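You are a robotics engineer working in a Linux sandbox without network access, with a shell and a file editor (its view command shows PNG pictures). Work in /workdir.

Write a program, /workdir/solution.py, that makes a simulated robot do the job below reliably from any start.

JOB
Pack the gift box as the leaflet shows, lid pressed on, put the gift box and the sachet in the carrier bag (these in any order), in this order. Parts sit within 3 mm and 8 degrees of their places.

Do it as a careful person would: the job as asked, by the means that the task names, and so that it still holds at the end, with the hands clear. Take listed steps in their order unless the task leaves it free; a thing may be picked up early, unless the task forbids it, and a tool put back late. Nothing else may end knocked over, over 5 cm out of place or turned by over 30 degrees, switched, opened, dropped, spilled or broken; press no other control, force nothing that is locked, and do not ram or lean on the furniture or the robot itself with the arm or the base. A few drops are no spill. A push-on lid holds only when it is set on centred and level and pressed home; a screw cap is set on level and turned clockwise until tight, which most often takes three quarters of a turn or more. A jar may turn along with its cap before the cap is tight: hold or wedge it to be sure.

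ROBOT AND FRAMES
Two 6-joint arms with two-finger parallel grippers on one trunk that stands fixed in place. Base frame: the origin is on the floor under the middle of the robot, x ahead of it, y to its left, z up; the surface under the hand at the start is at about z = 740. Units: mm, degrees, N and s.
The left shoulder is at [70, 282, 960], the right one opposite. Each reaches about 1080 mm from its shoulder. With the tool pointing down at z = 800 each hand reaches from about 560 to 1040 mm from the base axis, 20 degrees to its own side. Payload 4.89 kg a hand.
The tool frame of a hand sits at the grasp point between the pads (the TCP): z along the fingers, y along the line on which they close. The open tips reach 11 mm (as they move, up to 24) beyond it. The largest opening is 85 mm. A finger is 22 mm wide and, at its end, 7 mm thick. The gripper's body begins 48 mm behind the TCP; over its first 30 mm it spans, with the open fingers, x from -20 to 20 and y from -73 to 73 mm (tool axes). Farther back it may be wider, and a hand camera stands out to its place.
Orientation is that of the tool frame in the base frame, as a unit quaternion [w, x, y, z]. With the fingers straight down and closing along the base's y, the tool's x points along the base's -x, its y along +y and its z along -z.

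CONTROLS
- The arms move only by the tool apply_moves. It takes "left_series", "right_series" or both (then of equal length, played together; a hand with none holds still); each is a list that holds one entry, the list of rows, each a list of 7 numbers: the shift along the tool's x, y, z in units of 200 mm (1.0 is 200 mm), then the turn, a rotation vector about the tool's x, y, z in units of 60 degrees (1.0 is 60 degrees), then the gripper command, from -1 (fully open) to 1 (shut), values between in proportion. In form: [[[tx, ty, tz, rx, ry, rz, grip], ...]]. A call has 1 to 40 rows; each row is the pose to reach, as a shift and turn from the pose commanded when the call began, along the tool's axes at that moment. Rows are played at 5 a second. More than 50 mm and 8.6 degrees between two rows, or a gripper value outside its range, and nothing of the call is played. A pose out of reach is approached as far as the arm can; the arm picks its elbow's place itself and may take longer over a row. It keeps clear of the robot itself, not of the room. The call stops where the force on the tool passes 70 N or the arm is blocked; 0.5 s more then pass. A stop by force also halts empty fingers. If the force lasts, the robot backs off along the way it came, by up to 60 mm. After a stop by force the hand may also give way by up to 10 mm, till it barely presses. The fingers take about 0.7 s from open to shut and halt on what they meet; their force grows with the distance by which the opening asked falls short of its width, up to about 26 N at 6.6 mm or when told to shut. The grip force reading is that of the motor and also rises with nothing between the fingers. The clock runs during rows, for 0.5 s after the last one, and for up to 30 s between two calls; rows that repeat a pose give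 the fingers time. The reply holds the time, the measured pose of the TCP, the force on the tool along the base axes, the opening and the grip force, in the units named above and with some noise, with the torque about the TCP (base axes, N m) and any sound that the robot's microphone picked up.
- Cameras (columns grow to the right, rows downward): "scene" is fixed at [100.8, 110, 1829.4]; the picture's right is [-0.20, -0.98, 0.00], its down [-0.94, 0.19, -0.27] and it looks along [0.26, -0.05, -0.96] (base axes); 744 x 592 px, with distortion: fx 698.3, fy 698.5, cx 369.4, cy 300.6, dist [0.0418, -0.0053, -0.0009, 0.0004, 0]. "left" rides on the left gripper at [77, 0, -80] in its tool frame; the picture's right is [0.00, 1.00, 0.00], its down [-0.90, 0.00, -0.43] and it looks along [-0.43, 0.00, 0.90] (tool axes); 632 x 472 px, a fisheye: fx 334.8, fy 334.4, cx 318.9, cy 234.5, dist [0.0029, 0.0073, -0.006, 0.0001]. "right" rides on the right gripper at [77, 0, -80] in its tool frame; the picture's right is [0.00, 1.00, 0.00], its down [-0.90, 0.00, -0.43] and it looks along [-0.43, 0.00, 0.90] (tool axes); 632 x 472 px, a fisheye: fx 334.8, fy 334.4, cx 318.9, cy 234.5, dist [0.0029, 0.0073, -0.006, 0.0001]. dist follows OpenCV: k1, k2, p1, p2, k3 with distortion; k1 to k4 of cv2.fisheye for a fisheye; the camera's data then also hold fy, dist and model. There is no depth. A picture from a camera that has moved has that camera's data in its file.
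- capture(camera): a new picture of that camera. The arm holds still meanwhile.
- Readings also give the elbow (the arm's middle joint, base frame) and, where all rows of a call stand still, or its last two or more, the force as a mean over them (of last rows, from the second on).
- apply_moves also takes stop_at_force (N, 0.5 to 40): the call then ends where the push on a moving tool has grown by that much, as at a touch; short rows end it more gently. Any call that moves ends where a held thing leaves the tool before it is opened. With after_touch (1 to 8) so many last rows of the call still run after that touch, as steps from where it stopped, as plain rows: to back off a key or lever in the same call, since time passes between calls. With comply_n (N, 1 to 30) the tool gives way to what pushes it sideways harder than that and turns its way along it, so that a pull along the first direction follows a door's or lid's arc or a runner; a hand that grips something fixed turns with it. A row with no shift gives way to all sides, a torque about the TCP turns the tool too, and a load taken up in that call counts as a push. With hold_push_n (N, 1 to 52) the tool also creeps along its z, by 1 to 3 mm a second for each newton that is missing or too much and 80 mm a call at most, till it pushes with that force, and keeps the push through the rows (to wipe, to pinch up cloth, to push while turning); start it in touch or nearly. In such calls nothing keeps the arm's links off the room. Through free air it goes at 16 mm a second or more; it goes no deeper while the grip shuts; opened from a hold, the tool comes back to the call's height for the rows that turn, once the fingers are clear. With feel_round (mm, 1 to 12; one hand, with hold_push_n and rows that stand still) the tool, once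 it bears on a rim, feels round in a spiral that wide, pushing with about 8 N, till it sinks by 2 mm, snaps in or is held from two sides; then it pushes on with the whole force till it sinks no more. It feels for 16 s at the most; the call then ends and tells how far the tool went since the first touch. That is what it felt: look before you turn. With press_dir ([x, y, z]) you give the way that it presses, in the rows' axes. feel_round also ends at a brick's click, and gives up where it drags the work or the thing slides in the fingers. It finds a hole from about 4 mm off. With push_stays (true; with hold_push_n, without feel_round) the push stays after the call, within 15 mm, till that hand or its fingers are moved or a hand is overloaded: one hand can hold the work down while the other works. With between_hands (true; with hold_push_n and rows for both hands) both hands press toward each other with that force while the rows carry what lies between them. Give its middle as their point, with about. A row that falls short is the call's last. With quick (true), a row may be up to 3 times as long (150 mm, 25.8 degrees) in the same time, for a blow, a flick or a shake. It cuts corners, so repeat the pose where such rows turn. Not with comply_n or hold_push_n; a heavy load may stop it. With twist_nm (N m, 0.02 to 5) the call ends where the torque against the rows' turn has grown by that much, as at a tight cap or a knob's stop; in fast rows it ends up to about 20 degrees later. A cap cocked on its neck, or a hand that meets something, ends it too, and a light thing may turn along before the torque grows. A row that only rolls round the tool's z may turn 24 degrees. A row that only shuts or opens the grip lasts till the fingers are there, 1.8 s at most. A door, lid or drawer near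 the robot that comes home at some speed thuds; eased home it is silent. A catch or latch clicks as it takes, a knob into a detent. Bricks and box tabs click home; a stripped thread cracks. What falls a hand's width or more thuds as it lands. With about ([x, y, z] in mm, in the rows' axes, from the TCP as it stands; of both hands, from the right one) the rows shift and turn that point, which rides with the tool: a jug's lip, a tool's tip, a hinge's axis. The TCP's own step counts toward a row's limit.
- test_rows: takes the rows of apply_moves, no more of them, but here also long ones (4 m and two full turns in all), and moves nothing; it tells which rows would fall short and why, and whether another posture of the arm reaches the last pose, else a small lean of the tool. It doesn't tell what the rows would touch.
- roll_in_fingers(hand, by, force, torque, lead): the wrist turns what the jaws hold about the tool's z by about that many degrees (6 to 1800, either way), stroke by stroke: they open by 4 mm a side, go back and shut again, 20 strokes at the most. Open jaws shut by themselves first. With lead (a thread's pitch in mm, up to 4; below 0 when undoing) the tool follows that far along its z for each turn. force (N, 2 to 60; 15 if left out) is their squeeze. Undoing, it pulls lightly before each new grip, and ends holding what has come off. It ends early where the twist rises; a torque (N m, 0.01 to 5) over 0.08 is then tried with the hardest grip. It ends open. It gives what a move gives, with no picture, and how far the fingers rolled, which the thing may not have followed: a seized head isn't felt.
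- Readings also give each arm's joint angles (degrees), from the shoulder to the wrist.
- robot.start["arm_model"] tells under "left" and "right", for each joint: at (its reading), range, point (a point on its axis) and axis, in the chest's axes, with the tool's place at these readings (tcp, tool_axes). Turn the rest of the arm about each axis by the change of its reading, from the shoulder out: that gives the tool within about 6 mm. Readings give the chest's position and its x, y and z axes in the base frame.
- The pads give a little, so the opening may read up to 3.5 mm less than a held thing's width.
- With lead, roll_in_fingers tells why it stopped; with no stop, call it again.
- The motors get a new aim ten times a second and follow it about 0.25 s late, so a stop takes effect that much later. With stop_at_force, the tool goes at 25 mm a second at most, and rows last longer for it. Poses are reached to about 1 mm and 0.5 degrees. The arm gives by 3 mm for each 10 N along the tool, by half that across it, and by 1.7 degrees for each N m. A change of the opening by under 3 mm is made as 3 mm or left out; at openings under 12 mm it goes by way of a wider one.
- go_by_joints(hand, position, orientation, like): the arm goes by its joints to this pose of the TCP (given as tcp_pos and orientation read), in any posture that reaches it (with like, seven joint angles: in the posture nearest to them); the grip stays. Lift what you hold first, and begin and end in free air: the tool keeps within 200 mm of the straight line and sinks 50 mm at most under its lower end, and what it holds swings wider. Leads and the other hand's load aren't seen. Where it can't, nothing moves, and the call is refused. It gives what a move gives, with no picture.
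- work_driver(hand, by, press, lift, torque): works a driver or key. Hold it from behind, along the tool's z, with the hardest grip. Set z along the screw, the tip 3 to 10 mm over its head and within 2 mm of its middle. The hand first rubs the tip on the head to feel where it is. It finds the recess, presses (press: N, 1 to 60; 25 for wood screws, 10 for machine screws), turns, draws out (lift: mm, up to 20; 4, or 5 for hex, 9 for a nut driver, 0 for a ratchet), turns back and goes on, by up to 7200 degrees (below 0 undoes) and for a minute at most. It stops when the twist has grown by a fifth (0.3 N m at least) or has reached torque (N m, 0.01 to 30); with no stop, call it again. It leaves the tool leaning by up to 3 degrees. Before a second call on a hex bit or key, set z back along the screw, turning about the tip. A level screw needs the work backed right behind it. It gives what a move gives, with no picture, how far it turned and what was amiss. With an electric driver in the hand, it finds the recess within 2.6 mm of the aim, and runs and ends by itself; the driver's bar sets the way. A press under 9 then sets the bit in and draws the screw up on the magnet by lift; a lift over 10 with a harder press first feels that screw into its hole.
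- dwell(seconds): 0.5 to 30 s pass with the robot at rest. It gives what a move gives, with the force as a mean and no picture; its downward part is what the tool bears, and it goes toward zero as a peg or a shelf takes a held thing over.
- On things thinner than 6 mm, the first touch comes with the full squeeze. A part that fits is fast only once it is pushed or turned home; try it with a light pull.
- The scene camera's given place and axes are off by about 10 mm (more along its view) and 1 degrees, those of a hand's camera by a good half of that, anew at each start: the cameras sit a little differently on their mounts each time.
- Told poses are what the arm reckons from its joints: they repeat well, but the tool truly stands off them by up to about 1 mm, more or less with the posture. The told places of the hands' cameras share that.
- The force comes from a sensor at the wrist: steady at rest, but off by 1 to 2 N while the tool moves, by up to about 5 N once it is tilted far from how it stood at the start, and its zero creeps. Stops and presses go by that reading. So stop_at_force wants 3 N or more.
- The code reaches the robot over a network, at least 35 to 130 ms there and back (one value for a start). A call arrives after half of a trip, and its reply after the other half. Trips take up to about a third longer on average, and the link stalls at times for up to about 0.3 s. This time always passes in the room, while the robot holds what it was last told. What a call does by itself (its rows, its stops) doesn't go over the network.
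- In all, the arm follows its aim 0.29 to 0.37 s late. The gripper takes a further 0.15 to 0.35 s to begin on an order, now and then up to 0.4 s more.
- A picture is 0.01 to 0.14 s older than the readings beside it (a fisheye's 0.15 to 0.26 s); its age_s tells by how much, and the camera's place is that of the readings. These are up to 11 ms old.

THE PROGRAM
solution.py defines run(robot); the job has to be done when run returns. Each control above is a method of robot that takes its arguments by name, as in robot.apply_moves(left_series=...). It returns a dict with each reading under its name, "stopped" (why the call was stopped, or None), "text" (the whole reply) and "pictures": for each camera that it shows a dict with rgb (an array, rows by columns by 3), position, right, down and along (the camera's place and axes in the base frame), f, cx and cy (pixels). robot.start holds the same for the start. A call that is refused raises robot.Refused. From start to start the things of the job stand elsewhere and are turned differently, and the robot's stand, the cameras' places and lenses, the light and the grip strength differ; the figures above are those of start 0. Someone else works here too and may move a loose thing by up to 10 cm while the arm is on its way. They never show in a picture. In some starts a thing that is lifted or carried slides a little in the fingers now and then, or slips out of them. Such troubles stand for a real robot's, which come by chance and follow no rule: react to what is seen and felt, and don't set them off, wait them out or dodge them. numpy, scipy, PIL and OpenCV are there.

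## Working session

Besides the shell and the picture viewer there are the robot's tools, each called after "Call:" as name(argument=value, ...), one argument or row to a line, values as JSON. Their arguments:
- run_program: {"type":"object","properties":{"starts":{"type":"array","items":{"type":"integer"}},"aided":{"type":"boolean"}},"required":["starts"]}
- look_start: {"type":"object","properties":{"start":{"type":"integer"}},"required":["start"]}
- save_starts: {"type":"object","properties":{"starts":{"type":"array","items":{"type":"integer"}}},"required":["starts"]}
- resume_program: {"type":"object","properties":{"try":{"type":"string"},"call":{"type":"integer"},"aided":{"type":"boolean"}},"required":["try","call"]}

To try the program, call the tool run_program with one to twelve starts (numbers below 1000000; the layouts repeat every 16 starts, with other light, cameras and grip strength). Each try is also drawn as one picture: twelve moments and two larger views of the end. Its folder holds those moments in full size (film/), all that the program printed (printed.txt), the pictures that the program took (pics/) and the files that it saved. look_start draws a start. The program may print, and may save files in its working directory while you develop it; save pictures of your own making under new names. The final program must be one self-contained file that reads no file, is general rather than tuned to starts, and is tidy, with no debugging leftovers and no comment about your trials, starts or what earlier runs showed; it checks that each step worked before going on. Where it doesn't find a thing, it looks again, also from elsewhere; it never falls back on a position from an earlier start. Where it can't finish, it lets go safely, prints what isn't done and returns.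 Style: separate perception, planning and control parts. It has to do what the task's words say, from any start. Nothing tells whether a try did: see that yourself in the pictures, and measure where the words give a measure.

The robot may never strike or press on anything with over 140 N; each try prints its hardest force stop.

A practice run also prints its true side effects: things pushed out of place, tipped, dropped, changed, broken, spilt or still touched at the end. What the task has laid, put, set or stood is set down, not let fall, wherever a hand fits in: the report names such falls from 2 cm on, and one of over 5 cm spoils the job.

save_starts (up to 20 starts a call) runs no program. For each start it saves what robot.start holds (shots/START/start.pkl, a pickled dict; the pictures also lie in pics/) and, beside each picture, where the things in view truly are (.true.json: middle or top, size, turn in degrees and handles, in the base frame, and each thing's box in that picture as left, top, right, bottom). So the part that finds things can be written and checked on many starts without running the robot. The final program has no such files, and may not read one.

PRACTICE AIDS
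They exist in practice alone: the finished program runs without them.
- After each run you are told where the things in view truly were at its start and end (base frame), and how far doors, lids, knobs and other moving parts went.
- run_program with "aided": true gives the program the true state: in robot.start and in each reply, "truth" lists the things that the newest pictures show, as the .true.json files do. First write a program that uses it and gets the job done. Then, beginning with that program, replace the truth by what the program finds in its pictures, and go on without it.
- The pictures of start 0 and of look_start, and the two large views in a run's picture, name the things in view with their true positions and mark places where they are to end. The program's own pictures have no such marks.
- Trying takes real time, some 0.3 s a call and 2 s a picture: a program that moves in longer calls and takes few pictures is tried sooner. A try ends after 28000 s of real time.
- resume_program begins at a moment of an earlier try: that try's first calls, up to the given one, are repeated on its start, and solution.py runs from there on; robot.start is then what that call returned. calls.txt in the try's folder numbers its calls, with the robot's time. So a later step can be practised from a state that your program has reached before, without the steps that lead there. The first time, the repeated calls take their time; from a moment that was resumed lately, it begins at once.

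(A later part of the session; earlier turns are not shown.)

```bash
cd /workdir; cat dev/p0_*.py dev/p1_*.py
```

```text
"""Packs the gift box as its leaflet shows and puts the box and the sachet into the carrier bag.

The file has five parts: geometry, models of the things, perception, planning, control, and the
job that strings them together. Units are mm, degrees and N; a pose is a 4 x 4 matrix.
"""
import collections
import contextlib
import functools
import itertools
from dataclasses import dataclass, field

import cv2
import numpy as np
from scipy import ndimage
from scipy.spatial import ConvexHull
from scipy.spatial.transform import Rotation


class Trouble(Exception):
    """A step did not work out; the job looks again and tries once more."""


class NoWay(Trouble):
    """The hand has no free way to a pose."""


# ======================================================================================
# Geometry
# ======================================================================================

X, Y, Z = np.eye(3)


def unit(v):
    v = np.asarray(v, float)
    return v / (np.linalg.norm(v, axis=-1, keepdims=True) + 1e-12)


def pose(p=(0, 0, 0), R=np.eye(3)):
    T = np.eye(4)
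    T[:3, :3], T[:3, 3] = R, p
    return T


def shift(x=0.0, y=0.0, z=0.0):
    return pose((x, y, z))


def turn(axis, degrees):
    """A pure rotation about an axis through the origin."""
    return pose(R=cv2.Rodrigues(unit(axis) * np.radians(degrees))[0])


def twist(v):
    """The pose for three shifts and a rotation vector."""
    return pose(v[:3], cv2.Rodrigues(np.radians(np.asarray(v[3:6], float)))[0])


def rotation_vector(R):
    return Rotation.from_matrix(R[:3, :3]).as_rotvec(degrees=True)


def inverse(T):
    return pose(-T[:3, :3].T @ T[:3, 3], T[:3, :3].T)


def carry(T, points):
    return np.asarray(points, float) @ T[:3, :3].T + T[:3, 3]


def angle(a, b):
    return float(np.degrees(np.arccos(np.clip(unit(a) @ unit(b), -1, 1))))


def wrap(degrees, period=360):
    return (degrees + period / 2) % period - period / 2


def heading(v):
    return float(np.degrees(np.arctan2(v[1], v[0])))


def apart(A, B):
    """Distance and angle between two poses."""
    return (float(np.linalg.norm(A[:3, 3] - B[:3, 3])),
            float(np.linalg.norm(rotation_vector(A[:3, :3].T @ B[:3, :3]))))


def raising(up):
    """The shortest turn that points the given direction upward."""
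    return turn(np.cross(up, Z) + 1e-9 * X, angle(up, Z))


def levelled(T):
    return pose(T[:3, 3], raising(T[:3, 2])[:3, :3] @ T[:3, :3])


def tool_down(p, yaw=0.0, pitch=0.0):
    """A tool pose with the fingers down; at yaw 0 the camera is on the robot's side."""
    return pose(p) @ turn(Z, yaw) @ turn(Y, 180 + pitch)


def lean_and_yaw(T):
    """A tool's orientation as its lean from straight down (a rotation vector) and its yaw."""
    lean = unit(np.cross(-Z, T[:3, 2])) * angle(-Z, T[:3, 2])
    return lean, heading(-(twist([0, 0, 0, *-lean]) @ T)[:3, 0])


def orientation_path(start, end, spin=None):
    """Orientations between two tool poses as a function of 0..1, and the degrees on the way.

    Of the two ways round the vertical, the one nearer to spin is taken.
    """
    (lean0, yaw0), (lean1, yaw1) = lean_and_yaw(start), lean_and_yaw(end)
    yawing = (spin or 0) + wrap(yaw1 - yaw0 - (spin or 0))

    def between(s):
        return (twist([0, 0, 0, *(lean0 + s * (lean1 - lean0))]) @ tool_down((0, 0, 0), yaw0 + s * yawing))[:3, :3]

    return between, abs(yawing) + np.linalg.norm(lean1 - lean0)


@dataclass
class Block:
    """An oriented cuboid, or a cylinder about its z: it hides things and is in a hand's way."""
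    T: np.ndarray
    half: np.ndarray
    round: bool = False

    def moved(self, T):
        return Block(T @ self.T, self.half, self.round)

    def distance(self, points):
        """Signed distance of points from the block."""
        q = np.abs((points - self.T[:3, 3]) @ self.T[:3, :3])
        if self.round:
            q = np.stack([np.hypot(q[..., 0], q[..., 1]), q[..., 2]], -1) - self.half[1:]
        else:
            q = q - self.half
        return np.linalg.norm(np.maximum(q, 0), axis=-1) + np.minimum(q.max(axis=-1), 0)

    def entry(self, eye, ways, margin):
        """After how many of its lengths each way from the eye meets the block, or infinity."""
        origin = (eye - self.T[:3, 3]) @ self.T[:3, :3]
        ways = ways @ self.T[:3, :3] + 1e-9
        a, b = (-self.half - margin - origin) / ways, (self.half + margin - origin) / ways
        enter, leave = np.minimum(a, b), np.maximum(a, b)
        if self.round:
            square = ways[..., 0] ** 2 + ways[..., 1] ** 2
            nearest = -(ways[..., :2] @ origin[:2]) / square
            chord = nearest ** 2 + ((self.half[0] + margin) ** 2 - origin[:2] @ origin[:2]) / square
            chord = np.sqrt(np.maximum(chord, 0))[..., None]
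            enter[..., :2], leave[..., :2] = nearest[..., None] - chord, nearest[..., None] + chord
        enter, leave = enter.max(axis=-1), leave.min(axis=-1)
        return np.where((enter < leave) & (leave > 0), enter, np.inf)

    def skin(self, step):
        """Points all over the surface."""
        axes = [np.linspace(-h, h, int(np.ceil(2 * h / step)) + 1) for h in self.half]
        grid = np.stack(np.meshgrid(*axes), -1).reshape(-1, 3)
        grid = grid[np.isclose(np.abs(grid), self.half).any(axis=1)]
        if self.round:
            grid[:, :2] /= np.maximum(1, np.linalg.norm(grid[:, :2], axis=1) / self.half[0])[:, None]
        return carry(self.T, grid)


def rod(a, b, radius):
    """A cylinder between two points."""
    return Block(pose((a + b) / 2) @ inverse(raising(b - a)), np.array([radius, radius, np.linalg.norm(b - a) / 2]), True)


def block(low, high):
    low, high = np.asarray(low, float), np.asarray(high, float)
    return Block(pose((low + high) / 2), np.abs(high - low) / 2)


# ======================================================================================
# Models: the gripper and the things of the job
# ======================================================================================

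CAMERA_MOUNT = shift(76.9, 0, -79.85) @ turn(Y, -25.46) @ turn(Z, 90)
WIDEST = 85.0


def tip_reach(opening):
    """How far the finger tips stand beyond the TCP; they swing forward as they shut."""
    return float(np.sqrt(57.5 ** 2 - (opening / 2 - 5.7) ** 2) - 33.0)


def bar(a, b, half_x, half_thickness):
    """A link of the finger mechanism between two points given as (y, z)."""
    a, b = np.array([0, *a], float), np.array([0, *b], float)
    along = unit(b - a)
    frame = pose((a + b) / 2, np.column_stack([X, np.cross(along, X), along]))
    return Block(frame, np.array([half_x, half_thickness, np.linalg.norm(b - a) / 2 + half_thickness]))


def finger_blocks(opening):
    """The two fingers and their links in the tool frame, the pads first."""
    y, tip = opening / 2, tip_reach(opening)
    inner, outer = (y + 7.5, tip - 44.5), (y + 25.5, tip - 51.0)
    knuckle = (62.0 - max(0.0, 44.0 - opening) * 0.14, -66.0 - opening * 0.25)
    parts = [block((-11, y, tip - 38), (11, y + 7.5, tip)),
             block((-7, y + 7.5, tip - 38), (7, y + 14, tip - 11)),
             bar(inner, outer, 13.5, 6.5), bar(inner, (13.2, -77.5), 19.5, 6.5), bar(outer, knuckle, 13.5, 6.5),
             bar(knuckle, (30.6, -83.5), 13.5, 6.5)]
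    return [side for part in parts for side in (part, part.moved(turn(Z, 180)))]


PALM = [block((-30, -38, -92), (30, 38, -64)), block((-40, -40, -190), (40, 40, -92))]
CAMERA_HOUSING = [Block(CAMERA_MOUNT @ shift(z=-16), np.full(3, 18.0)), block((40, -12, -135), (85, 12, -105))]

# Colour keys: weights on white-balanced RGB that are higher on a thing than around it.
GOLD_KEY = np.array([0.6, 0.4, -1.0])
PINK_KEY = np.array([1.0, -1.0, 0.0])
COPPER_KEY = np.array([1.0, -0.5, -1.0])
GREEN_KEY = np.array([-0.4, 1.0, -0.6])
WHITE_KEY = np.array([0.0, 0.0, 0.6])
DARK_KEY = np.array([-0.2, -0.2, -0.2])
NO_KEY = np.zeros(3)

COLOURS = ["gold", "pink", "green", "brown", "copper", "white", "dark", "mat"]
OUTLINE, CORNER, MARK = 0, 1, 2


class Shape:
    """A rigid thing: sample points on its edges and coloured faces, and the room it takes.

    An OUTLINE edge shows only against the background, a CORNER also between two faces in view,
    and a MARK wherever its face is in view. rests lists the directions of the thing that may
    point up, each with the turn about the vertical after which the thing looks the same (0 if round).
    """

    def __init__(self, size, rests):
        self.size, self.rests = np.array(size, float), rests
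        self.symmetries = [turn(Z, yaw) for yaw in range(0, 360, rests[0][1] or 15)]
        self.solids = [block(-self.size / 2, self.size / 2)]
        self.blinds = []
        self.edges, self.paints, self.corners = np.zeros((0, 19)), np.zeros((0, 7)), np.zeros((0, 3))

    def line(self, a, b, face1, face2, kind, key=NO_KEY, out=None, step=2.5):
        a, b = np.asarray(a, float), np.asarray(b, float)
        count = max(1, int(np.linalg.norm(b - a) / step))
        out = unit(np.add(face1, face2)) if out is None else out
        rows = [[*(a + (b - a) * (k + 0.5) / count), *unit(b - a), *face1, *face2, *out, *key, kind]
                for k in range(count)]
        self.edges = np.vstack([self.edges, rows])

    def loop(self, ring, key=NO_KEY, step=2.5):
        """A closed line on a level face; the key is higher inside."""
        for a, b, side in sides_of(ring):
            self.line(a, b, Z, Z, MARK, key, side, step)

    def loft(self, rings, keys, step=2.5, creases=True):
        """A convex body through level rings, from the foot up; one key for each band."""
        rings = np.array(rings, float)
        self.corners = np.vstack([self.corners, *rings])
        after = np.roll(rings, -1, axis=1)
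        sides = unit(np.cross(after[1:] - rings[:-1], rings[1:] - after[:-1]))
        bands = [np.tile(-Z, (rings.shape[1], 1)), *sides, np.tile(Z, (rings.shape[1], 1))]
        for level, ring in enumerate(rings):
            key = keys[min(level, len(keys) - 1)]
            for k, point in enumerate(ring):
                edges = [(after[level, k], bands[level][k], bands[level + 1][k])]
                if level < len(sides):
                    edges.append((rings[level + 1, k], sides[level, k - 1], sides[level, k]))
                for end, face1, face2 in edges:
                    kind = CORNER if creases and face1 @ face2 < 0.5 else OUTLINE
                    self.line(point, end, face1, face2, kind, key, step=step)

    def paint(self, points, normals, colour):
        """Sample points that show the given colour."""
        points = np.asarray(points, float)
        rows = [points, np.broadcast_to(normals, points.shape), np.full((len(points), 1), COLOURS.index(colour))]
        self.paints = np.vstack([self.paints, np.hstack(rows)])

    def paint_cuboid(self, colour, step):
        inner = np.maximum(self.size / 2 - 2.5, 0)
        for axis, sign in itertools.product(range(3), (-1, 1)):
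            spans = [np.unique(np.linspace(-h, h, int(2 * h / step) + 3)) for h in inner]
            spans[axis] = [sign * self.size[axis] / 2]
            self.paint(list(itertools.product(*spans)), sign * np.eye(3)[axis], colour)

    def lowest(self, T):
        return float(carry(T, self.corners)[:, 2].min())

    def resting(self, up, yaw, place):
        """The pose of the thing on a level place, with one of its directions pointing up."""
        T = turn(Z, yaw) @ raising(up)
        return pose(place) @ shift(z=-self.lowest(T)) @ T


def rectangle(length, width, z, x=0.0):
    return np.array([[x + a * length / 2, b * width / 2, z] for a, b in ((1, 1), (-1, 1), (-1, -1), (1, -1))])


def circle(radius, z, x=0.0, count=40):
    t = np.arange(count) * 2 * np.pi / count
    return np.column_stack([x + radius * np.cos(t), radius * np.sin(t), np.full(count, z)])


def sides_of(ring):
    """Start, end and outward normal of each side of a level polygon."""
    return [(a, b, unit(np.cross(b - a, Z))) for a, b in zip(ring, np.roll(ring, -1, axis=0))]


def cuboid_shape(size, key, colour, rests, step, rounding=0.0, creases=True):
    shape = Shape(size, rests)
    length, width, height = shape.size - rounding
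    shape.loft([rectangle(length, width, z) for z in (-height / 2, height / 2)], [key], step, creases)
    shape.paint_cuboid(colour, 4 * step)
    return shape


def pot_shape(colour, key):
    """A round pot with a gold cap that bears a disc of the pot's colour."""
    shape = Shape((34, 34, 40), [(Z, 0), (X, 360), (-Z, 0)])
    shape.solids[0].round = True
    cap_foot = 7.2
    shape.loft([circle(15.6, -19.8), circle(17, -18.4), circle(16.95, cap_foot), circle(16.8, 18.6),
                circle(15.6, 19.8)], [key, key, NO_KEY, NO_KEY], 1.5)
    shape.loop(circle(11.55, 20))
    for a, b, side in sides_of(circle(17, cap_foot)):
        shape.line(a, b, side, side, MARK, out=Z)
    for z in (-16, -9, -2, 3, 10.5, 16):
        shape.paint(circle(17, z, count=12), circle(1, 0, count=12), "gold" if z > cap_foot else colour)
    shape.paint(np.vstack([circle(8, 20, count=10), circle(3.5, 20, count=4)]), Z, colour)
    shape.paint(circle(14.3, 20, count=16), Z, "gold")
    shape.paint(np.vstack([circle(13, -20, count=12), circle(6, -20, count=6)]), -Z, colour)
    return shape


def tag_shape():
    """A white card; in shadow its face may be darker than what lies beside it."""
    shape = cuboid_shape((34, 2, 40), WHITE_KEY, "white", [(Z, 180), (Y, 180)], 1.2, creases=False)
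    shape.edges[np.abs(shape.edges[:, 5]) > 0.9, 15:18] = NO_KEY
    return shape


INSERT_SIZE = (175.6, 43.6, 24.0)
WELLS_X = (-65.85, -23.8, 18.3)
POCKET_X, SLOT_X = 54.0, 77.0
INSERT_TOP = 19.0


def add_holes(shape, z):
    for ring in [circle(17.8, z, x) for x in WELLS_X] + [rectangle(17.6, 33.6, z, POCKET_X)]:
        shape.loop(ring)
    shape.loop(rectangle(3.6, 35.6, z, SLOT_X), DARK_KEY / 2)


def insert_shape():
    shape = cuboid_shape(INSERT_SIZE, DARK_KEY, "dark", [(Z, 360), (Y, 360)], 3.0)
    add_holes(shape, INSERT_SIZE[2] / 2)
    return shape


def box_shape(packed=()):
    """The open box, a white neck on a gold foot, with the named parts in their places."""
    shape = Shape((190, 58, 18), [(Z, 360 if packed else 180)])
    shape.corners = shape.solids[0].skin(1e3)
    for length, width, sign in [(183.4, 51.4, 1)] + [(177.2, 45.0, -1)] * (not packed):
        for a, b, side in sides_of(rectangle(length, width, 9)):
            shape.line(a, b, Z, sign * side, OUTLINE, WHITE_KEY, step=3.0)
    for ring, key in ((rectangle(183.4, 51.4, 1), WHITE_KEY), (rectangle(189.8, 57.6, -8.5), GOLD_KEY)):
        for a, b, side in sides_of(ring):
            shape.line(a, b, side, side, MARK, key, -Z, step=5.0)
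    along = np.linspace(-85, 85, 15)
    shape.paint([(x, y, 9) for x in along for y in (-24.2, 24.2)], Z, "white")
    shape.paint([(x, y, 9) for x in (-90.2, 90.2) for y in (-15, -5, 5, 15)], Z, "white")
    if not packed:
        shape.paint([(0.85 * x, y, -5) for x in along for y in (-8, 8)], Z, "gold")
        return shape
    for a, b, side in sides_of(rectangle(*INSERT_SIZE[:2], INSERT_TOP)):
        shape.line(a, b, Z, side, CORNER, DARK_KEY)
    add_holes(shape, INSERT_TOP)
    shape.blinds = [SHAPES[name].solids[0].moved(PLACES[name]) for name in packed]
    shape.solids += shape.blinds
    shape.blinds[0] = shape.blinds[0].moved(shift(z=-1.5))
    top = np.array([(x, y, INSERT_TOP) for x in np.linspace(-84, 84, 25) for y in (-18, -6, 6, 18)])
    for name, solid in zip(packed[1:], shape.blinds[1:]):
        top = top[solid.distance(top) > 3]
        for row in SHAPES[name].paints[SHAPES[name].paints[:, 5] > 0.9]:
            shape.paint(carry(PLACES[name] @ shift(z=1.5), [row[:3]]), Z, COLOURS[int(row[6])])
    shape.paint(top, Z, "dark")
    return shape


def sachet_shape():
    """A stand-up pouch: a rounded foot that tapers to a flat seam."""
    shape = Shape((82, 34, 95), [(Z, 180), (unit((0, 1, -0.16)), 360)])
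    t = (np.arange(28) + 0.5) * 2 * np.pi / 28
    section = np.column_stack([np.sign(f(t)) * np.abs(f(t)) ** 0.55 for f in (np.cos, np.sin)])
    profile = [(-47.5, 35, 15.8), (-35, 37.4, 16.3), (-20, 39, 14.8), (-6, 39.7, 13), (8, 40.2, 9.3), (20, 40.8, 4.5),
               (30, 41, 1.1), (47.5, 41, 1.1)]
    rings = [np.column_stack([section * (a, b), np.full(len(t), z)]) for z, a, b in profile]
    shape.loft(rings, [COPPER_KEY], 3.0, creases=False)
    for lower, upper in zip(rings, rings[1:]):
        middle = ((lower + upper) / 2)[::2]
        shape.paint(middle, unit(middle * (0.2, 1, 0)) + 0.15 * Z, "copper")
    shape.paint(rings[0][::2] * (0.7, 0.6, 1), -Z, "copper")
    shape.solids = [block((-39, -17, -47.5), (39, 17, 5)), block((-41, -9, 5), (41, 9, 47.5))]
    return shape


BAG_RIM, HANDLE_TOP = 62.5, 171.5


def bag_shape():
    """The open carrier bag, with an upright handle on each long wall."""
    shape = Shape((238, 133, 2 * BAG_RIM), [(Z, 180)])
    shape.loft([rectangle(237, 130, -BAG_RIM), rectangle(238, 133.3, BAG_RIM)], [GOLD_KEY], 5.0, creases=False)
    for z in (-30, 10, 50):
        for a, b, _ in sides_of(rectangle(228, 123, z)):
            shape.paint(np.linspace(a, b, 7)[1:], Z, "gold")
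    shape.solids += [block((-55, y - 6, BAG_RIM), (55, y + 6, HANDLE_TOP)) for y in (-66, 66)]
    return shape


def mat_shape():
    shape = Shape((520, 260, 6), [(Z, 180)])
    shape.corners = shape.solids[0].skin(1e3)
    shape.loop(rectangle(520, 260, 3), DARK_KEY, 10.0)
    shape.paint([(x, y, 3) for x in np.linspace(-250, 250, 15) for y in np.linspace(-120, 120, 7)], Z, "mat")
    return shape


def leaflet_shape():
    """The white board with the leaflet, leaning back before a dark wall; its y runs up the page."""
    shape = Shape((420, 301, 4), [(turn(X, -60)[:3, 2], 360)])
    shape.corners = shape.solids[0].skin(1e3)
    shape.solids = [block((-210, -152, -20), (210, 152, 2))]
    shape.loop(rectangle(420, 301, 0), -DARK_KEY, 8.0)
    return shape


SHAPES = {
    "insert": insert_shape(),
    "face cream": pot_shape("white", NO_KEY),
    "clay mask": pot_shape("green", GREEN_KEY),
    "night cream": pot_shape("brown", DARK_KEY),
    "soap": cuboid_shape((16, 32, 40), PINK_KEY, "pink", [(Z, 180), (X, 180), (Y, 180)], 1.5, rounding=0.6),
    "tag": tag_shape(),
    "lid": cuboid_shape((190, 58, 41), GOLD_KEY, "gold", [(Z, 180), (Y, 180)], 3.5, rounding=0.2),
    "box": box_shape(),
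    "shut box": cuboid_shape((190, 58, 51), GOLD_KEY, "gold", [(Z, 180), (Y, 180)], 3.5, rounding=0.2),
    "sachet": sachet_shape(),
    "bag": bag_shape(),
    "mat": mat_shape(),
    "leaflet": leaflet_shape(),
}

# What the leaflet shows: the parts in their order, each with its place in the box.
PLACES = {
    "insert": shift(z=7),
    "face cream": shift(WELLS_X[0], 0, 15),
    "clay mask": shift(WELLS_X[1], 0, 15),
    "night cream": shift(WELLS_X[2], 0, 15),
    "soap": shift(POCKET_X, 0, 15),
    "tag": shift(SLOT_X, 0, 15) @ turn(Z, 90),
    "lid": shift(z=21.5),
}
```

```bash
cd /workdir; cat dev/p2_*.py dev/p3_*.py
```

```text
# ======================================================================================
# Perception
# ======================================================================================

@dataclass
class Camera:
    """What is learnt about a hand's camera: where it truly sits, and its colour cast."""
    correction: np.ndarray = field(default_factory=lambda: np.eye(4))
    gain: np.ndarray = field(default_factory=lambda: np.ones(3))
    margin: float = 8.0


class View:
    """One picture of a hand's fisheye camera, with the hand and what it holds."""

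    def __init__(self, picture, camera, opening):
        self.camera = camera
        self.raw = cv2.GaussianBlur(np.asarray(picture["rgb"], np.float32), (0, 0), 0.7)
        axes = np.column_stack([picture["right"], picture["down"], picture["along"]])
        self.told = pose(picture["position"], Rotation.from_matrix(axes).as_matrix())
        self.tool = self.told @ inverse(CAMERA_MOUNT)
        self.focal = np.array([picture["f"], picture.get("fy", picture["f"])])
        self.centre = np.array([picture["cx"], picture["cy"]])
        self.lens = np.array(picture["dist"][:4])
        self.hand = [part.moved(self.tool) for part in finger_blocks(opening)[:10] + PALM[:1]]
        self.load = []

    @property
    def T(self):
        return self.told @ self.camera.correction

    def _bend(self, t2):
        k = self.lens
        return 1 + t2 * (k[0] + t2 * (k[1] + t2 * (k[2] + t2 * k[3])))

    def pixels(self, points):
        T = self.T
        q = (points - T[:3, 3]) @ T[:3, :3]
        r = np.hypot(q[..., 0], q[..., 1]) + 1e-9
        t = np.arctan2(r, q[..., 2])
        return q[..., :2] * (t * self._bend(np.minimum(t, 1.3) ** 2) / r)[..., None] * self.focal + self.centre

    def rays(self, pixels):
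        m = (np.asarray(pixels, float) - self.centre) / self.focal
        d = np.linalg.norm(m, axis=-1) + 1e-9
        t = d
        for _ in range(4):
            t = d / self._bend(t * t)
        return np.concatenate([m * (np.sin(t) / d)[..., None], np.cos(t)[..., None]], -1) @ self.T[:3, :3].T

    def slopes(self, points):
        """Pixels of points and their change for each mm along the base axes (n x 2 x 3)."""
        uv = self.pixels(points[:, None] + np.vstack([np.zeros(3), 0.01 * np.eye(3)]))
        return uv[:, 0], (uv[:, 1:] - uv[:, :1]).transpose(0, 2, 1) / 0.01

    def framed(self, uv, border=3):
        height, width = self.raw.shape[:2]
        inside = ((uv > border) & (uv < (width - 1 - border, height - 1 - border))).all(axis=-1)
        return inside & (np.linalg.norm((uv - self.centre) / self.focal, axis=-1) < 1.04)

    def shows(self, points, blocks=()):
        """Which points are in the picture and hidden neither by the hand nor by the blocks."""
        return self.framed(self.pixels(points)) & (self.free_way(points - self.T[:3, 3], blocks) >= 1)

    def free_way(self, ways, blocks):
        """After how many of its lengths each way from the camera meets the hand or a block."""
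        eye = self.T[:3, 3]
        return np.min([part.entry(eye, ways, self.camera.margin) for part in self.hand + self.load]
                      + [part.entry(eye, ways, 1.0) for part in blocks], axis=0)


def sample(image, uv):
    """Bilinear look-up at pixel places given as rows x columns x 2."""
    uv = uv.astype(np.float32)
    return cv2.remap(image, uv[..., 0], uv[..., 1], cv2.INTER_LINEAR, borderMode=cv2.BORDER_REPLICATE)


# ---- Fitting a shape's edges to pictures ---------------------------------------------

@dataclass
class Edges:
    """Model points in view, and how far along their normals the picture's edges lie from them."""
    index: np.ndarray
    points: np.ndarray
    gradient: np.ndarray
    offset: np.ndarray
    weight: np.ndarray
    expected: np.ndarray


def find_edges(view, shape, T, reach, blocks=()):
    at, direction, face1, face2, out, key = np.split(shape.edges[:, :18], 6, axis=1)
    to_eye = unit(carry(inverse(T), view.T[:3, 3]) - at)
    facing1, facing2 = (to_eye * face1).sum(1), (to_eye * face2).sum(1)
    outline = (facing1 > 0) != (facing2 > 0)
    marked = (shape.edges[:, 18] == MARK) & (facing1 > 0.2)
    crease = (shape.edges[:, 18] == CORNER) & (np.minimum(facing1, facing2) > 0.15)
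    index = np.flatnonzero(outline | marked | crease)
    index = index[view.shows(carry(T, at[index]), [*blocks, *(blind.moved(T) for blind in shape.blinds)])]
    if not len(index):
        return Edges(index, np.zeros((0, 3)), np.zeros((0, 3)), *np.zeros((3, 0)))
    points = carry(T, at[index])
    uv, slopes = view.slopes(points)
    along = unit(np.einsum("nij,nj->ni", slopes, direction[index] @ T[:3, :3].T))
    normal = along[:, ::-1] * (1, -1)
    outward = np.einsum("nij,nj->ni", slopes, out[index] @ T[:3, :3].T)
    normal *= np.where((normal * outward).sum(1) < 0, -1, 1)[:, None]

    steps = np.arange(-np.ceil(reach) - 3, np.ceil(reach) + 3.5)
    line = uv[:, None] + steps[:, None] * normal[:, None]
    profile = sum(sample(view.raw, line + side * along[:, None]) for side in (-1.2, 0, 1.2)) / 3 * view.camera.gain
    strength = np.linalg.norm(profile[:, 2:] - profile[:, :-2], axis=2)
    key = key[index] * ~crease[index, None]
    fall = np.einsum("nsc,nc->ns", profile[:, :-4] - profile[:, 4:], key)
    gate = np.where(key.any(axis=1)[:, None], np.clip(fall / 8, 0, 1), 1)
    before, here, after = strength[:, :-2], strength[:, 1:-1], strength[:, 2:]
    quality = np.where((here >= before) & (here > after), gate * here / (here + 12), 0)
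    best = np.argmax(quality * np.exp(-0.5 * (steps[2:-2] / reach) ** 2), axis=1)
    rows = np.arange(len(index))
    a, b, c = before[rows, best], here[rows, best], after[rows, best]
    offset = steps[2:-2][best] + np.clip(0.5 * (a - c) / (a - 2 * b + c - 1e-6), -0.5, 0.5)
    expected = np.where(crease[index], 0.3, 1.0)
    weight = expected * np.clip((quality[rows, best] - 0.2) / 0.35, 0, 1)
    return Edges(index, points, np.einsum("ni,nij->nj", normal, slopes), offset, weight, expected)


def pose_slopes(edges, about):
    """How the edges' offsets change with a shift and a turn about a point, in base axes."""
    return np.hstack([edges.gradient, np.radians(np.cross(edges.points - about, edges.gradient))])


def robust_weights(edges, left_over, reach):
    return edges.weight / (1 + (left_over / max(0.5, 0.3 * reach)) ** 2) ** 2 / EDGE_NOISE ** 2


def nudged(T, step):
    return pose(T[:3, 3] + step[:3], twist(step)[:3, :3] @ T[:3, :3])


def pose_error(T, guess):
    return np.concatenate([T[:3, 3] - guess[:3, 3], rotation_vector(T[:3, :3] @ guess[:3, :3].T)])


EDGE_NOISE = 1.5


@dataclass
class Fit:
    T: np.ndarray
    support: float
    count: int


def fit_shape(views, shape, guess, slack, reaches=(6, 4, 2.5, 1.5), blocks=(), axes=np.eye(3), start=None):
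    """The pose near the guess that lays the shape's edges on those of the pictures.

    slack gives the guess's uncertainty: shifts along and turns about the given axes.
    """
    frame = np.kron(np.eye(2), axes)
    prior = frame @ np.diag(1 / np.square(slack)) @ frame.T
    T = (guess if start is None else start).copy()
    for reach in reaches:
        found = [find_edges(view, shape, T, reach, blocks) for view in views]
        edges = Edges(*(np.concatenate([getattr(e, name) for e in found]) for name in Edges.__annotations__))
        slopes, error, step = pose_slopes(edges, T[:3, 3]), pose_error(T, guess), np.zeros(6)
        for width in (2 * reach, reach, reach):
            weighted = slopes.T * robust_weights(edges, edges.offset - slopes @ step, width)
            normal = weighted @ slopes + prior
            step = np.linalg.solve(normal, weighted @ edges.offset - prior @ error)
        T = nudged(T, step)
    hits = sum(agreeing(e, e.offset - pose_slopes(e, T[:3, 3]) @ step, 0.5 * (len(views) > 1)) for e in found)
    return Fit(T, hits / (edges.expected.sum() + 3), len(edges.index))


def agreeing(edges, left_over, play=0.0):
    """How many edges of one view lie where they should, when the view may be off by some play."""
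    if play:
        weighted = edges.gradient.T * robust_weights(edges, left_over, 5)
        normal = weighted @ edges.gradient + np.eye(3) / play ** 2
        left_over = left_over - edges.gradient @ np.linalg.solve(normal, weighted @ left_over)
    return float((edges.weight * np.exp(-0.5 * (left_over / 0.9) ** 2)).sum())


def adjust(camera, views, things):
    """Refines a camera's place together with the poses of some level things, given as (shape, pose).

    Returns the things' poses and the support of the view that fits worst.
    """
    poses = [T for _, T in things]
    size = 6 + 6 * len(things)
    prior = np.diag(1 / np.square([5, 5, 12, 0.6, 0.6, 0.6] + [30, 30, 0.3, 0.1, 0.1, 10] * len(things)))
    for reach in (14, 10, 7, 5, 3, 2, 1.5, 1.5):
        rows = []
        for view, (k, (shape, _)) in itertools.product(views, enumerate(things)):
            edges = find_edges(view, shape, poses[k], reach)
            slopes = np.zeros((len(edges.index), size))
            slopes[:, :6] = -pose_slopes(edges, view.T[:3, 3]) @ np.kron(np.eye(2), view.T[:3, :3])
            slopes[:, 6 + 6 * k:12 + 6 * k] = pose_slopes(edges, poses[k][:3, 3])
            rows.append((edges, slopes))
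        error = np.concatenate([pose_error(camera.correction, np.eye(4))]
                               + [pose_error(T, guess) for T, (_, guess) in zip(poses, things)])
        step = np.zeros(size)
        for width in (2 * reach, reach, reach):
            normal, right = prior.copy(), -prior @ error
            for edges, slopes in rows:
                weighted = slopes.T * robust_weights(edges, edges.offset - slopes @ step, width)
                normal, right = normal + weighted @ slopes, right + weighted @ edges.offset
            step = np.linalg.solve(normal, right)
        camera.correction = camera.correction @ twist(step[:6])
        poses = [nudged(T, step[6 + 6 * k:12 + 6 * k]) for k, T in enumerate(poses)]
    hits = [(agreeing(edges, edges.offset - slopes @ step, 0.5), edges.expected.sum()) for edges, slopes in rows]
    hits = np.reshape(hits, (len(views), -1, 2)).sum(axis=1)
    return poses, min((hit / expected for hit, expected in hits if expected > 100), default=0.0)


def calibrate(camera, views, things):
    """Finds where a camera truly sits on its hand; returns the things' refined poses, or None."""
    starts = itertools.product((0, -7, 7), (0, -7, 7), (0, -13, 13, -26, 26))
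    results = []
    for offset in sorted(starts, key=lambda offset: np.linalg.norm(np.divide(offset, (1, 1, 3)))):
        camera.correction = shift(*offset)
        results.append((*adjust(camera, views, things), camera.correction))
        if results[-1][1] > 0.72:
            break
    poses, support, correction = max(results, key=lambda result: result[1])
    LOG("calibration starts", len(results), "support %.2f" % support)
    camera.correction = correction if support > 0.55 else np.eye(4)
    return poses if support > 0.55 else None


# ---- Searching for a shape by its colours --------------------------------------------

TABLE_TOP = 740.0
MAT_GREY = 150.0


def ramp(values, zero, one):
    return np.clip((values - zero) / (one - zero), 0, 1)


def tints(rgb):
    """Redness, yellowness, rosiness (which warm or cool light leaves alone) and brightness."""
    r, g, b = np.moveaxis(np.log(rgb / MAT_GREY + 0.02), -1, 0)
    return r - g, g - b, r - g - 0.7 * (g - b), np.maximum(np.maximum(r, g), b)


def colour_shares(rgb, gain):
    """How well a camera's colours match each of COLOURS, from 0 to 1."""
    red, yellow, rose, light = tints(rgb * gain)
    glare = ramp(rgb[..., 1], 205, 230)
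    plain = ramp(np.abs(yellow), 0.3, 0.18) * ramp(rose, 0.2, 0.13) * ramp(rose, -0.08, -0.03)
    reddish = ramp(yellow, -0.01, 0.05) * ramp(yellow, 0.75, 0.5)
    golden = np.maximum(ramp(yellow, 0.12, 0.3) * ramp(rose, 0.08, -0.02), ramp(yellow, 0.4, 0.65))
    shares = {
        "gold": np.maximum(golden * ramp(red, -0.1, -0.02) * ramp(light, -1.3, -0.9), glare / 2),
        "pink": ramp(rose, 0.12, 0.2) * ramp(yellow, 0.07, 0.0) * ramp(light, -0.6, -0.3),
        "green": ramp(red, -0.06, -0.14) * ramp(yellow, 0.06, 0.16),
        "brown": ramp(rose, 0.14, 0.26) * reddish * ramp(light, 0.25, 0.05) * ramp(light, -1.3, -0.9),
        "copper": ramp(rose, 0.08, 0.14) * reddish,
        "white": plain * np.maximum(ramp(rose, 0.015, 0.045) * ramp(light, -0.15, 0.15), glare),
        "dark": ramp(light, -0.4, -0.62) * ramp(yellow, 0.55, 0.35),
        "mat": plain * ramp(rose, 0.05, 0.02) * ramp(light, -0.9, -0.6) * (1 - glare),
    }
    return np.stack([shares[name] for name in COLOURS], -1)


def balance_colours(camera, views, area):
    """Sets the camera's gain so that the mat, the least rosy of the plain surfaces, is grey."""
    grid = np.stack(np.meshgrid(*(np.arange(low, high, 6) for low, high in area), [TABLE_TOP]), -1).reshape(-1, 3)
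    rgb = np.vstack([sample(view.raw, view.pixels(grid)[None])[0][view.shows(grid)] for view in views])
    camera.gain = MAT_GREY / np.median(rgb[rgb.min(axis=1) > 0.6 * rgb.max(axis=1)], axis=0)
    for _ in range(2):
        _, yellow, rose, light = tints(rgb * camera.gain)
        plain = (np.abs(yellow) < 0.15) & (np.abs(rose) < 0.12) & (light > -0.55) & (rgb.max(axis=1) < 235)
        camera.gain = MAT_GREY / np.median(rgb[plain & (rose <= np.percentile(rose[plain], 40))], axis=0)


class Evidence:
    """The colours that some views agree on, level by level over an area of the table."""

    def __init__(self, views, area, step, blocks):
        self.step, self.levels = step, {}
        self.grid = np.stack(np.meshgrid(*(np.arange(low, high, step) for low, high in area), indexing="ij"), -1)
        self.pictures = []
        for view in views:
            height, width = view.raw.shape[:2]
            coarse = np.stack(np.meshgrid(np.arange(0, width, 4), np.arange(0, height, 4)), -1) + 2.0
            depth = np.where(view.framed(coarse), view.free_way(view.rays(coarse), blocks), 0)
            shares = colour_shares(view.raw, view.camera.gain).astype(np.float32)
            self.pictures.append((view, shares, depth))

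    def level(self, number):
        """For each colour, a map from -1/2 (not there) over 0 (not seen) to 1/2 (there)."""
        if number not in self.levels:
            points = np.dstack([self.grid, np.full(self.grid.shape[:2], number * self.step)])
            total, count = 0.0, 0.3
            for view, shares, depth in self.pictures:
                uv = view.pixels(points)
                u, v = np.moveaxis(np.clip(np.rint(uv), 0, np.array(shares.shape[1::-1]) - 1).astype(int), -1, 0)
                seen = view.framed(uv) & (np.linalg.norm(points - view.T[:3, 3], axis=-1) < depth[v // 4, u // 4] + 3)
                total, count = total + (shares[v, u] - 0.5) * seen[..., None], count + seen[..., None]
            self.levels[number] = np.moveaxis(total / count, -1, 0).astype(np.float32, order="C")
        return self.levels[number]

    def match(self, points, weights, colour):
        """The mean evidence of a colour at points that are given from each place of the grid."""
        score = np.zeros(self.grid.shape[:2], np.float32)
        rows, columns = score.shape
        for (i, j, k), weight in zip(np.rint(points / self.step).astype(int), weights / weights.sum()):
            if abs(i) < rows and abs(j) < columns:
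                source = self.level(k)[colour, max(i, 0):rows + min(i, 0), max(j, 0):columns + min(j, 0)]
                score[max(-i, 0):rows + min(-i, 0), max(-j, 0):columns + min(-j, 0)] += np.float32(weight) * source
        return score

    def score(self, shape, T):
        """A map of how well a shape fits: all its colours are there, and one of them ends around it."""
        points, colours = carry(T, shape.paints[:, :3]), shape.paints[:, 6].astype(int)
        weights = 0.15 + shape.paints[:, 3:6] @ T[2, :3]
        corners, halo = carry(T, shape.corners), []
        for a, b, side in sides_of(corners[ConvexHull(corners[:, :2]).vertices] * (1, 1, 0)):
            halo += list(np.linspace(a, b, 2 * int(np.linalg.norm(b - a) / 9) + 3)[1::2] + 7 * side)
        halo = np.array(halo[::len(halo) // 24 + 1]) + np.percentile(points[weights > 0, 2], 70) * Z
        groups = [(weights > 0) & (colours == colour) for colour in set(colours[weights > 0])]
        inside = [self.match(points[group], weights[group], colours[group][0]) for group in groups]
        around = [self.match(halo, np.ones(len(halo)), colours[group][0]) for group in groups]
        return 0.35 * (np.min(inside, axis=0) + np.mean(inside, axis=0)) - 0.3 * np.min(around, axis=0)


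def propose(evidence, shape, floor, yaws=None):
    """Likely poses of a shape that rests at the given height: a few places, each with a few turns."""
    yaw_step = min(15.0, np.degrees(3 * evidence.step / shape.size.max()))
    for up, period in shape.rests:
        turns = np.arange(0, max(period, 1), yaw_step) if yaws is None else np.array(yaws)
        poses = [shape.resting(up, yaw, (0, 0, floor)) for yaw in turns]
        scores = np.array([evidence.score(shape, T) for T in poses])
        best = scores.max(axis=0)
        peaks = np.argwhere((best == ndimage.maximum_filter(best, 11)) & (best > 0.03))
        for peak in sorted(peaks, key=lambda peak: -best[tuple(peak)])[:4]:
            near = np.abs(evidence.grid - evidence.grid[tuple(peak)]).max(axis=-1) < 5.5 * evidence.step
            around, left = scores[:, near], np.ones(len(turns), bool)
            while left.any() and around[left].max() > 0.7 * around.max():
                k, place = np.unravel_index((around * left[:, None]).argmax(), around.shape)
                left &= np.abs(wrap(turns - turns[k], max(period, 1))) > 25
                yield shift(*evidence.grid[near][place]) @ poses[k]


def colour_match(views, shape, T, blocks=()):
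    """How well the pictures show the shape's colours where they should be, from 0 to 1."""
    points, normals = carry(T, shape.paints[:, :3]), shape.paints[:, 3:6] @ T[:3, :3].T
    colours = shape.paints[:, 6].astype(int)
    blocks = [*blocks, *(blind.moved(T) for blind in shape.blinds)]
    hits, counts = np.zeros((2, len(COLOURS)))
    for view in views:
        seen = view.shows(points, blocks) & ((unit(view.T[:3, 3] - points) * normals).sum(1) > 0.25)
        shares = colour_shares(sample(view.raw, view.pixels(points)[None])[0], view.camera.gain)
        np.add.at(hits, colours[seen], shares[seen, colours[seen]])
        np.add.at(counts, colours[seen], 1)
    shares = hits[counts > 2] / (counts[counts > 2] + 0.5)
    return float(np.exp(np.log(shares + 0.02).mean())) if len(shares) else 0.0


SURE_SUPPORT, SURE_COLOUR = 0.55, 0.35


def search(views, shape, area, floors, blocks=(), yaws=None, support=SURE_SUPPORT):
    """The best fit of a shape that rests in the area at one of some heights, or None if it is not in the pictures."""
    step = float(np.clip(shape.size.max() / 45, 3, 6))
    slack = [2 * step + views[0].camera.margin] * 3 + [np.clip(500 / shape.size.max(), 1, 12)] * 2 + [15]
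    reaches = np.geomspace(0.6 * step ** 2 + views[0].camera.margin / 2, 2.5, 4)
    fits, evidence = [], Evidence(views, area, step, blocks)
    for T in (T for floor in floors for T in propose(evidence, shape, floor, yaws)):
        showing = [view for view in views if view.shows(carry(T, shape.corners), blocks).any()]
        if showing and all(part.distance(T[:3, 3]) > -7 for part in blocks):
            fits.append(fit_shape(showing, shape, T, slack, reaches, blocks))
    fits = sorted(fits, key=lambda fit: -fit.support * colour_match(views, shape, fit.T, blocks))[:3]
    fits = [fit_shape(views, shape, fit.T, slack, (4, 3, 2, 1.5, 1.5), blocks) for fit in fits]
    fits = [fit for fit in fits if convincing(fit, views, shape, blocks, support)]
    return max(fits, key=lambda fit: fit.support, default=None)


def convincing(fit, views, shape, blocks, support=SURE_SUPPORT):
    return fit.support > support and colour_match(views, shape, fit.T, blocks) > SURE_COLOUR


def print_upward(views, T):
    """The pose of the tag, turned so that the half which bears the print is its upper one."""
    face = np.stack(np.meshgrid(np.arange(-14, 14.1, 1.0), 0.0, np.arange(-17, 17.1, 1.0), indexing="ij"), -1)[:, 0]
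    points, lead = carry(T, face), 0.0
    for view in views:
        if abs(unit(view.T[:3, 3] - T[:3, 3]) @ T[:3, 1]) > 0.4 and view.shows(points).all():
            blue = np.log(sample(view.raw, view.pixels(points))[..., 2] + 5)
            ink = np.abs(blue - cv2.GaussianBlur(blue, (0, 0), 2.5))
            lead += (ink * np.sign(face[..., 2])).mean()
    LOG("print lead %.3f" % lead, "upright %.2f" % T[2, 2])
    return T @ turn(Y, 180) if lead < 0 and abs(T[2, 2]) < 0.9 else T


def inside_of_bag(view, T):
    """The colours that a view from above shows in the bag."""
    level = np.stack(np.meshgrid(np.arange(-108, 109, 4.0), np.arange(-52, 53, 4.0), -25.0), -1)[:, :, 0]
    return np.log(cv2.GaussianBlur(sample(view.raw, view.pixels(carry(T, level))), (0, 0), 1.0) + 10)


def differs(colours, before):
    change = np.abs(colours - before - np.median(colours - before, axis=(0, 1))).max(axis=-1)
    LOG("bag change %.3f" % (change > 0.25).mean())
    return (change > 0.25).mean() > 0.05
```

```bash
cd /workdir; cat dev/p4_*.py
```

```text
# ---- What is known of the table ------------------------------------------------------

MAT_TOP = TABLE_TOP + 6
SHUT_BOX = shift(z=16.5)
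HOLDER = Block(shift(-55, -10, 11), np.array([17.0, 9.0, 8.0]))


class World:
    """The things and where they were last seen; the packed parts count as part of the box."""

    def __init__(self):
        self.shapes, self.poses = dict(SHAPES), {}
        self.packed, self.last_seen = [], {}
        self.side_wall = None

    def set_packed(self, names):
        self.packed = names
        self.shapes["box"] = SHAPES["shut box"] if "lid" in names else box_shape(names)

    def unpack_lid(self, height):
        """Takes the lid to be a loose thing again, which lies some mm too high on the box."""
        self.poses["box"] = self.poses["box"] @ inverse(SHUT_BOX)
        self.poses["lid"] = self.poses["box"] @ shift(z=height) @ PLACES["lid"]
        self.set_packed(self.packed[:-1])

    def where(self, name):
        if name not in self.poses:
            raise Trouble(f"the {name} is not to be seen")
        return self.poses[name]

    def forget(self, name):
        if name in self.poses:
            self.last_seen[name] = self.poses.pop(name)

    def likely_place(self, name):
        if name in self.last_seen:
            return self.last_seen[name][:3, 3]
        return carry(self.poses["mat"], HOLDER.T[:3, 3]) if name == "tag" else None

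    def solids(self, name):
        return [solid.moved(self.poses[name]) for solid in self.shapes[name].solids] if name in self.poses else []

    def blocks(self, but=()):
        """Everything that stands on the table or on the mat."""
        holder = [HOLDER.moved(self.poses["mat"])] if "mat" in self.poses else []
        return holder + [solid for name in self.poses if name not in (*but, "mat") for solid in self.solids(name)]

    def over_bag(self, point):
        bag = self.poses.get("bag")
        return bag is not None and (np.abs(carry(inverse(bag), point)) < SHAPES["bag"].size / 2 + 30)[:2].all()

    def beside_mat(self, x, y, z=0.0):
        return np.array([*(self.poses["mat"][:2, 3] + (x, y)), z])

    def fixtures(self):
        """The table, the mat, the walls and the shelf, placed from what was seen."""
        fixed = [block((-100, -1500, 0), (1500, 1500, TABLE_TOP))]
        if "mat" not in self.poses:
            return fixed
        x, y, _ = self.beside_mat(0, 0)
        back = self.poses["leaflet"][0, 3] if "leaflet" in self.poses else x + 215
        side = y - 670 if self.side_wall is None else self.side_wall
        if "leaflet" not in self.poses:
            fixed.append(Block(self.leaflet_at(215, -140), SHAPES["leaflet"].size / 2 + (100, 0, 0)))
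        if "bag" not in self.poses:
            fixed.append(block((x - 70, y - 600, 0), (x + 110, y - 285, 975)))
        return fixed + self.solids("mat") + [
            block((back + 117, -1500, 0), (1500, 1500, 2500)),
            block((back - 92, -1500, 1275), (1500, 1500, 2500)), block((x - 200, -1500, 0), (1500, side, 2500)),
            block((x - 200, y + 450, 0), (1500, 1500, 830))]

    def areas(self, near=None):
        """Where to search, in turn: round a place, on the mat, and on all of the table."""
        x, y, _ = self.beside_mat(0, 0)
        table = np.array([(x - 185, x + 320), (y - 640, y + 430)])
        wishes = [[(x - 140, x + 140), (y - 270, y + 270)], table]
        if near is not None:
            wishes[:0] = [[(c - reach, c + reach) for c in near[:2]] for reach in (60, 220)]
        return [np.clip(wish, table[:, :1], table[:, 1:]) for wish in wishes]

    def on_mat(self, points):
        """How far points are inside the mat's edge."""
        return (SHAPES["mat"].size / 2 - np.abs(carry(inverse(self.poses["mat"]), points)))[..., :2].min(axis=-1)

    def level_rests(self, name, T):
        """The poses near T in which the thing rests flat on the mat or on the table."""
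        shape = self.shapes[name]
        up = max((A[:3, :3] @ up for A in (T @ S for S in shape.symmetries) for up, _ in shape.rests), key=lambda up: up[2])
        level = pose(T[:3, 3], raising(up)[:3, :3] @ T[:3, :3])
        inside = self.on_mat(T[:3, 3])
        lifts = [floor - shape.lowest(level) for floor, near in ((MAT_TOP, inside > -8), (TABLE_TOP, inside < 8)) if near]
        return [shift(z=lift) @ level for lift in lifts if angle(up, Z) < 20 and abs(lift) < 8]

    def refit(self, name, views, slack=4.0):
        """Makes a thing's pose exact from new views; False if it is not seen where it was."""
        shape, guess = self.shapes[name], self.poses[name]
        blocks = self.blocks(but=[name])
        tilt = float(np.clip(300 / shape.size.max(), 3, 8))
        best = max((fit_shape(views, shape, guess, [slack, slack, 2, tilt, tilt, 5], (2 * slack, 4, 3, 2, 1.5), blocks,
                              start=nudged(guess, np.array([0, 0, 0, *lean, 0])))
                    for lean in [(0, 0), (tilt, 0), (-tilt, 0), (0, tilt), (0, -tilt)]), key=lambda fit: fit.support)
        flats = [fit_shape(views, shape, level, [slack, slack, 0.3, 0.05, 0.05, 5], (5, 3, 2, 1.5), blocks)
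                 for level in self.level_rests(name, best.T) or self.level_rests(name, guess)]
        LOG(name, "refit", len(views), [round(f.support, 2) for f in [best] + flats], end=" ")
        inside = self.on_mat(carry(best.T, shape.corners))
        leeway = 0.06 if inside.min() < 3 and inside.max() > -3 else 0.2
        best = max([fit for fit in flats if fit.support > best.support - leeway] or [best], key=lambda fit: fit.support)
        LOG(best.count, "col %.2f" % colour_match(views, shape, best.T, blocks), "moved", pose_error(best.T, guess)[:3], "err", ERR(name, best.T), "tilt %.1f" % angle(best.T[:3, 2], Z))
        if not convincing(best, views, shape, blocks, 0.4):
            return False
        self.poses[name] = best.T
        return True

    def in_view(self, name, views):
        corners = carry(self.poses[name], self.shapes[name].corners)
        return any(view.shows(corners, self.blocks(but=[name])).mean() > 0.4 for view in views)

    def gone(self, name, view):
        """True if a view looks at a thing's place and shows it elsewhere or not at all."""
        shape, T, blocks = self.shapes[name], self.poses[name], self.blocks(but=[name])
        here = fit_shape([view], shape, T, [0.5] * 6, (2.5, 1.5), blocks)
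        LOG(name, "newest %.2f" % here.support, here.count)
        if here.count < 25 or here.support > 0.45:
            return False
        near = fit_shape([view], shape, T, [8, 8, 0.5, 0.5, 0.5, 10], (20, 12, 6, 3, 1.5), blocks)
        return here.support < 0.25 or near.support > here.support + 0.15 or colour_match([view], shape, T, blocks) < 0.5

    def find(self, name, views, areas, floors=(TABLE_TOP + 3,)):
        """Searches the areas in turn for a thing; True if it was found."""
        self.poses.pop(name, None)
        for area in areas:
            fit = search(views, self.shapes[name], area, floors, self.blocks())
            if fit:
                self.poses[name] = fit.T
                self.refit(name, views)
                if name == "tag":
                    self.poses[name] = print_upward(views, self.poses[name])
                return True
        return False

    def find_again(self, name, views):
        """Seeks a lost thing under what now covers its old place, or lying on top of other things."""
        if name in self.last_seen:
            self.poses[name] = self.last_seen[name]
            if not self.refit(name, views):
                self.find(name, views, self.areas(self.likely_place(name))[:2], MAT_TOP + np.arange(4, 60, 12))

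    def fit_in_box(self, name, views, box):
        """Fits the box, which may have been nudged, and a part near its place in it; also gives what hides the part."""
        shape, place, blocks = self.shapes[name], box @ PLACES[name], []
        if name != "lid":
            covered = [solid.moved(place) for solid in shape.solids] + self.blocks(but=["box"])
            box = fit_shape(views, self.shapes["box"], box, [2, 2, 0.3, 0.1, 0.1, 1], blocks=covered).T
            blocks = [blind.moved(box) for blind in self.shapes["box"].blinds or [block((-95, -29, -9), (95, 29, 7))]]
        return box, fit_shape(views, shape, box @ PLACES[name], [2, 2, 3, 3, 3, 3], (5, 4, 2.5, 1.5), blocks), blocks

    def seated(self, name, views):
        """Whether a part is seen in its place in the box; if so, it counts as packed."""
        shape = self.shapes[name]
        box, fit, blocks = max((self.fit_in_box(name, views, self.poses["box"] @ flip) for flip in self.shapes["box"].symmetries),
                               key=lambda found: found[1].support)
        off = carry(fit.T, shape.corners) - carry(box @ PLACES[name], shape.corners)
        aside, rise = off.mean(axis=0)[:2], off[:, 2].max()
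        LOG(name, "SEAT", pose_error(inverse(box) @ fit.T, PLACES[name]), "rise %.1f s %.2f" % (rise, fit.support), fit.count, "col %.2f" % colour_match(views, shape, fit.T, blocks))
        if np.linalg.norm(aside) > 4.5 or rise > (9 if name == "lid" else 4):
            return False
        if fit.support < 0.8 and not convincing(fit, views, shape, blocks, 0.35):
            return False
        self.poses["box"] = shift(*aside) @ box @ SHUT_BOX if name == "lid" else box
        self.set_packed(self.packed + [name])
        return True

    def fit_fixture(self, name, views, starts):
        """Fits the mat or the leaflet, which stand square on the table, from the best of some starts."""
        slack = [30, 30, 0.5, 0.1, 0.1, 3]
        blocks = self.blocks(but=[name])
        fit = max((fit_shape(views, SHAPES[name], T, slack, (25, 14, 7, 3), blocks) for T in starts), key=lambda fit: fit.support)
        fit = fit_shape(views, SHAPES[name], fit.T, slack, (5, 3, 2, 1.5), blocks)
        LOG(name, "fixture %.2f" % fit.support, fit.T[:3, 3], heading(fit.T[:3, 0]), ERR(name, fit.T))
        if fit.support > 0.35:
            self.poses[name] = fit.T

    def find_mat(self, views):
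        fit = search(views, SHAPES["mat"], [(200, 750), (-350, 450)], [TABLE_TOP], yaws=range(-99, -80, 2), support=0.3)
        if not fit:
            raise Trouble("the mat is not in view")
        self.poses["mat"] = SHAPES["mat"].resting(Z, heading(fit.T[:3, 0]), (*fit.T[:2, 3], TABLE_TOP))

    def refit_mat(self, views):
        """Makes the mat's pose exact; its colour alone may have misled, so the places round it are tried too."""
        self.fit_fixture("mat", views, [shift(x, y) @ self.poses["mat"] for x in range(-140, 141, 35) for y in range(-70, 71, 35)])

    def leaflet_at(self, x, y):
        return SHAPES["leaflet"].resting(SHAPES["leaflet"].rests[0][0], -90, self.beside_mat(x, y, TABLE_TOP))
```

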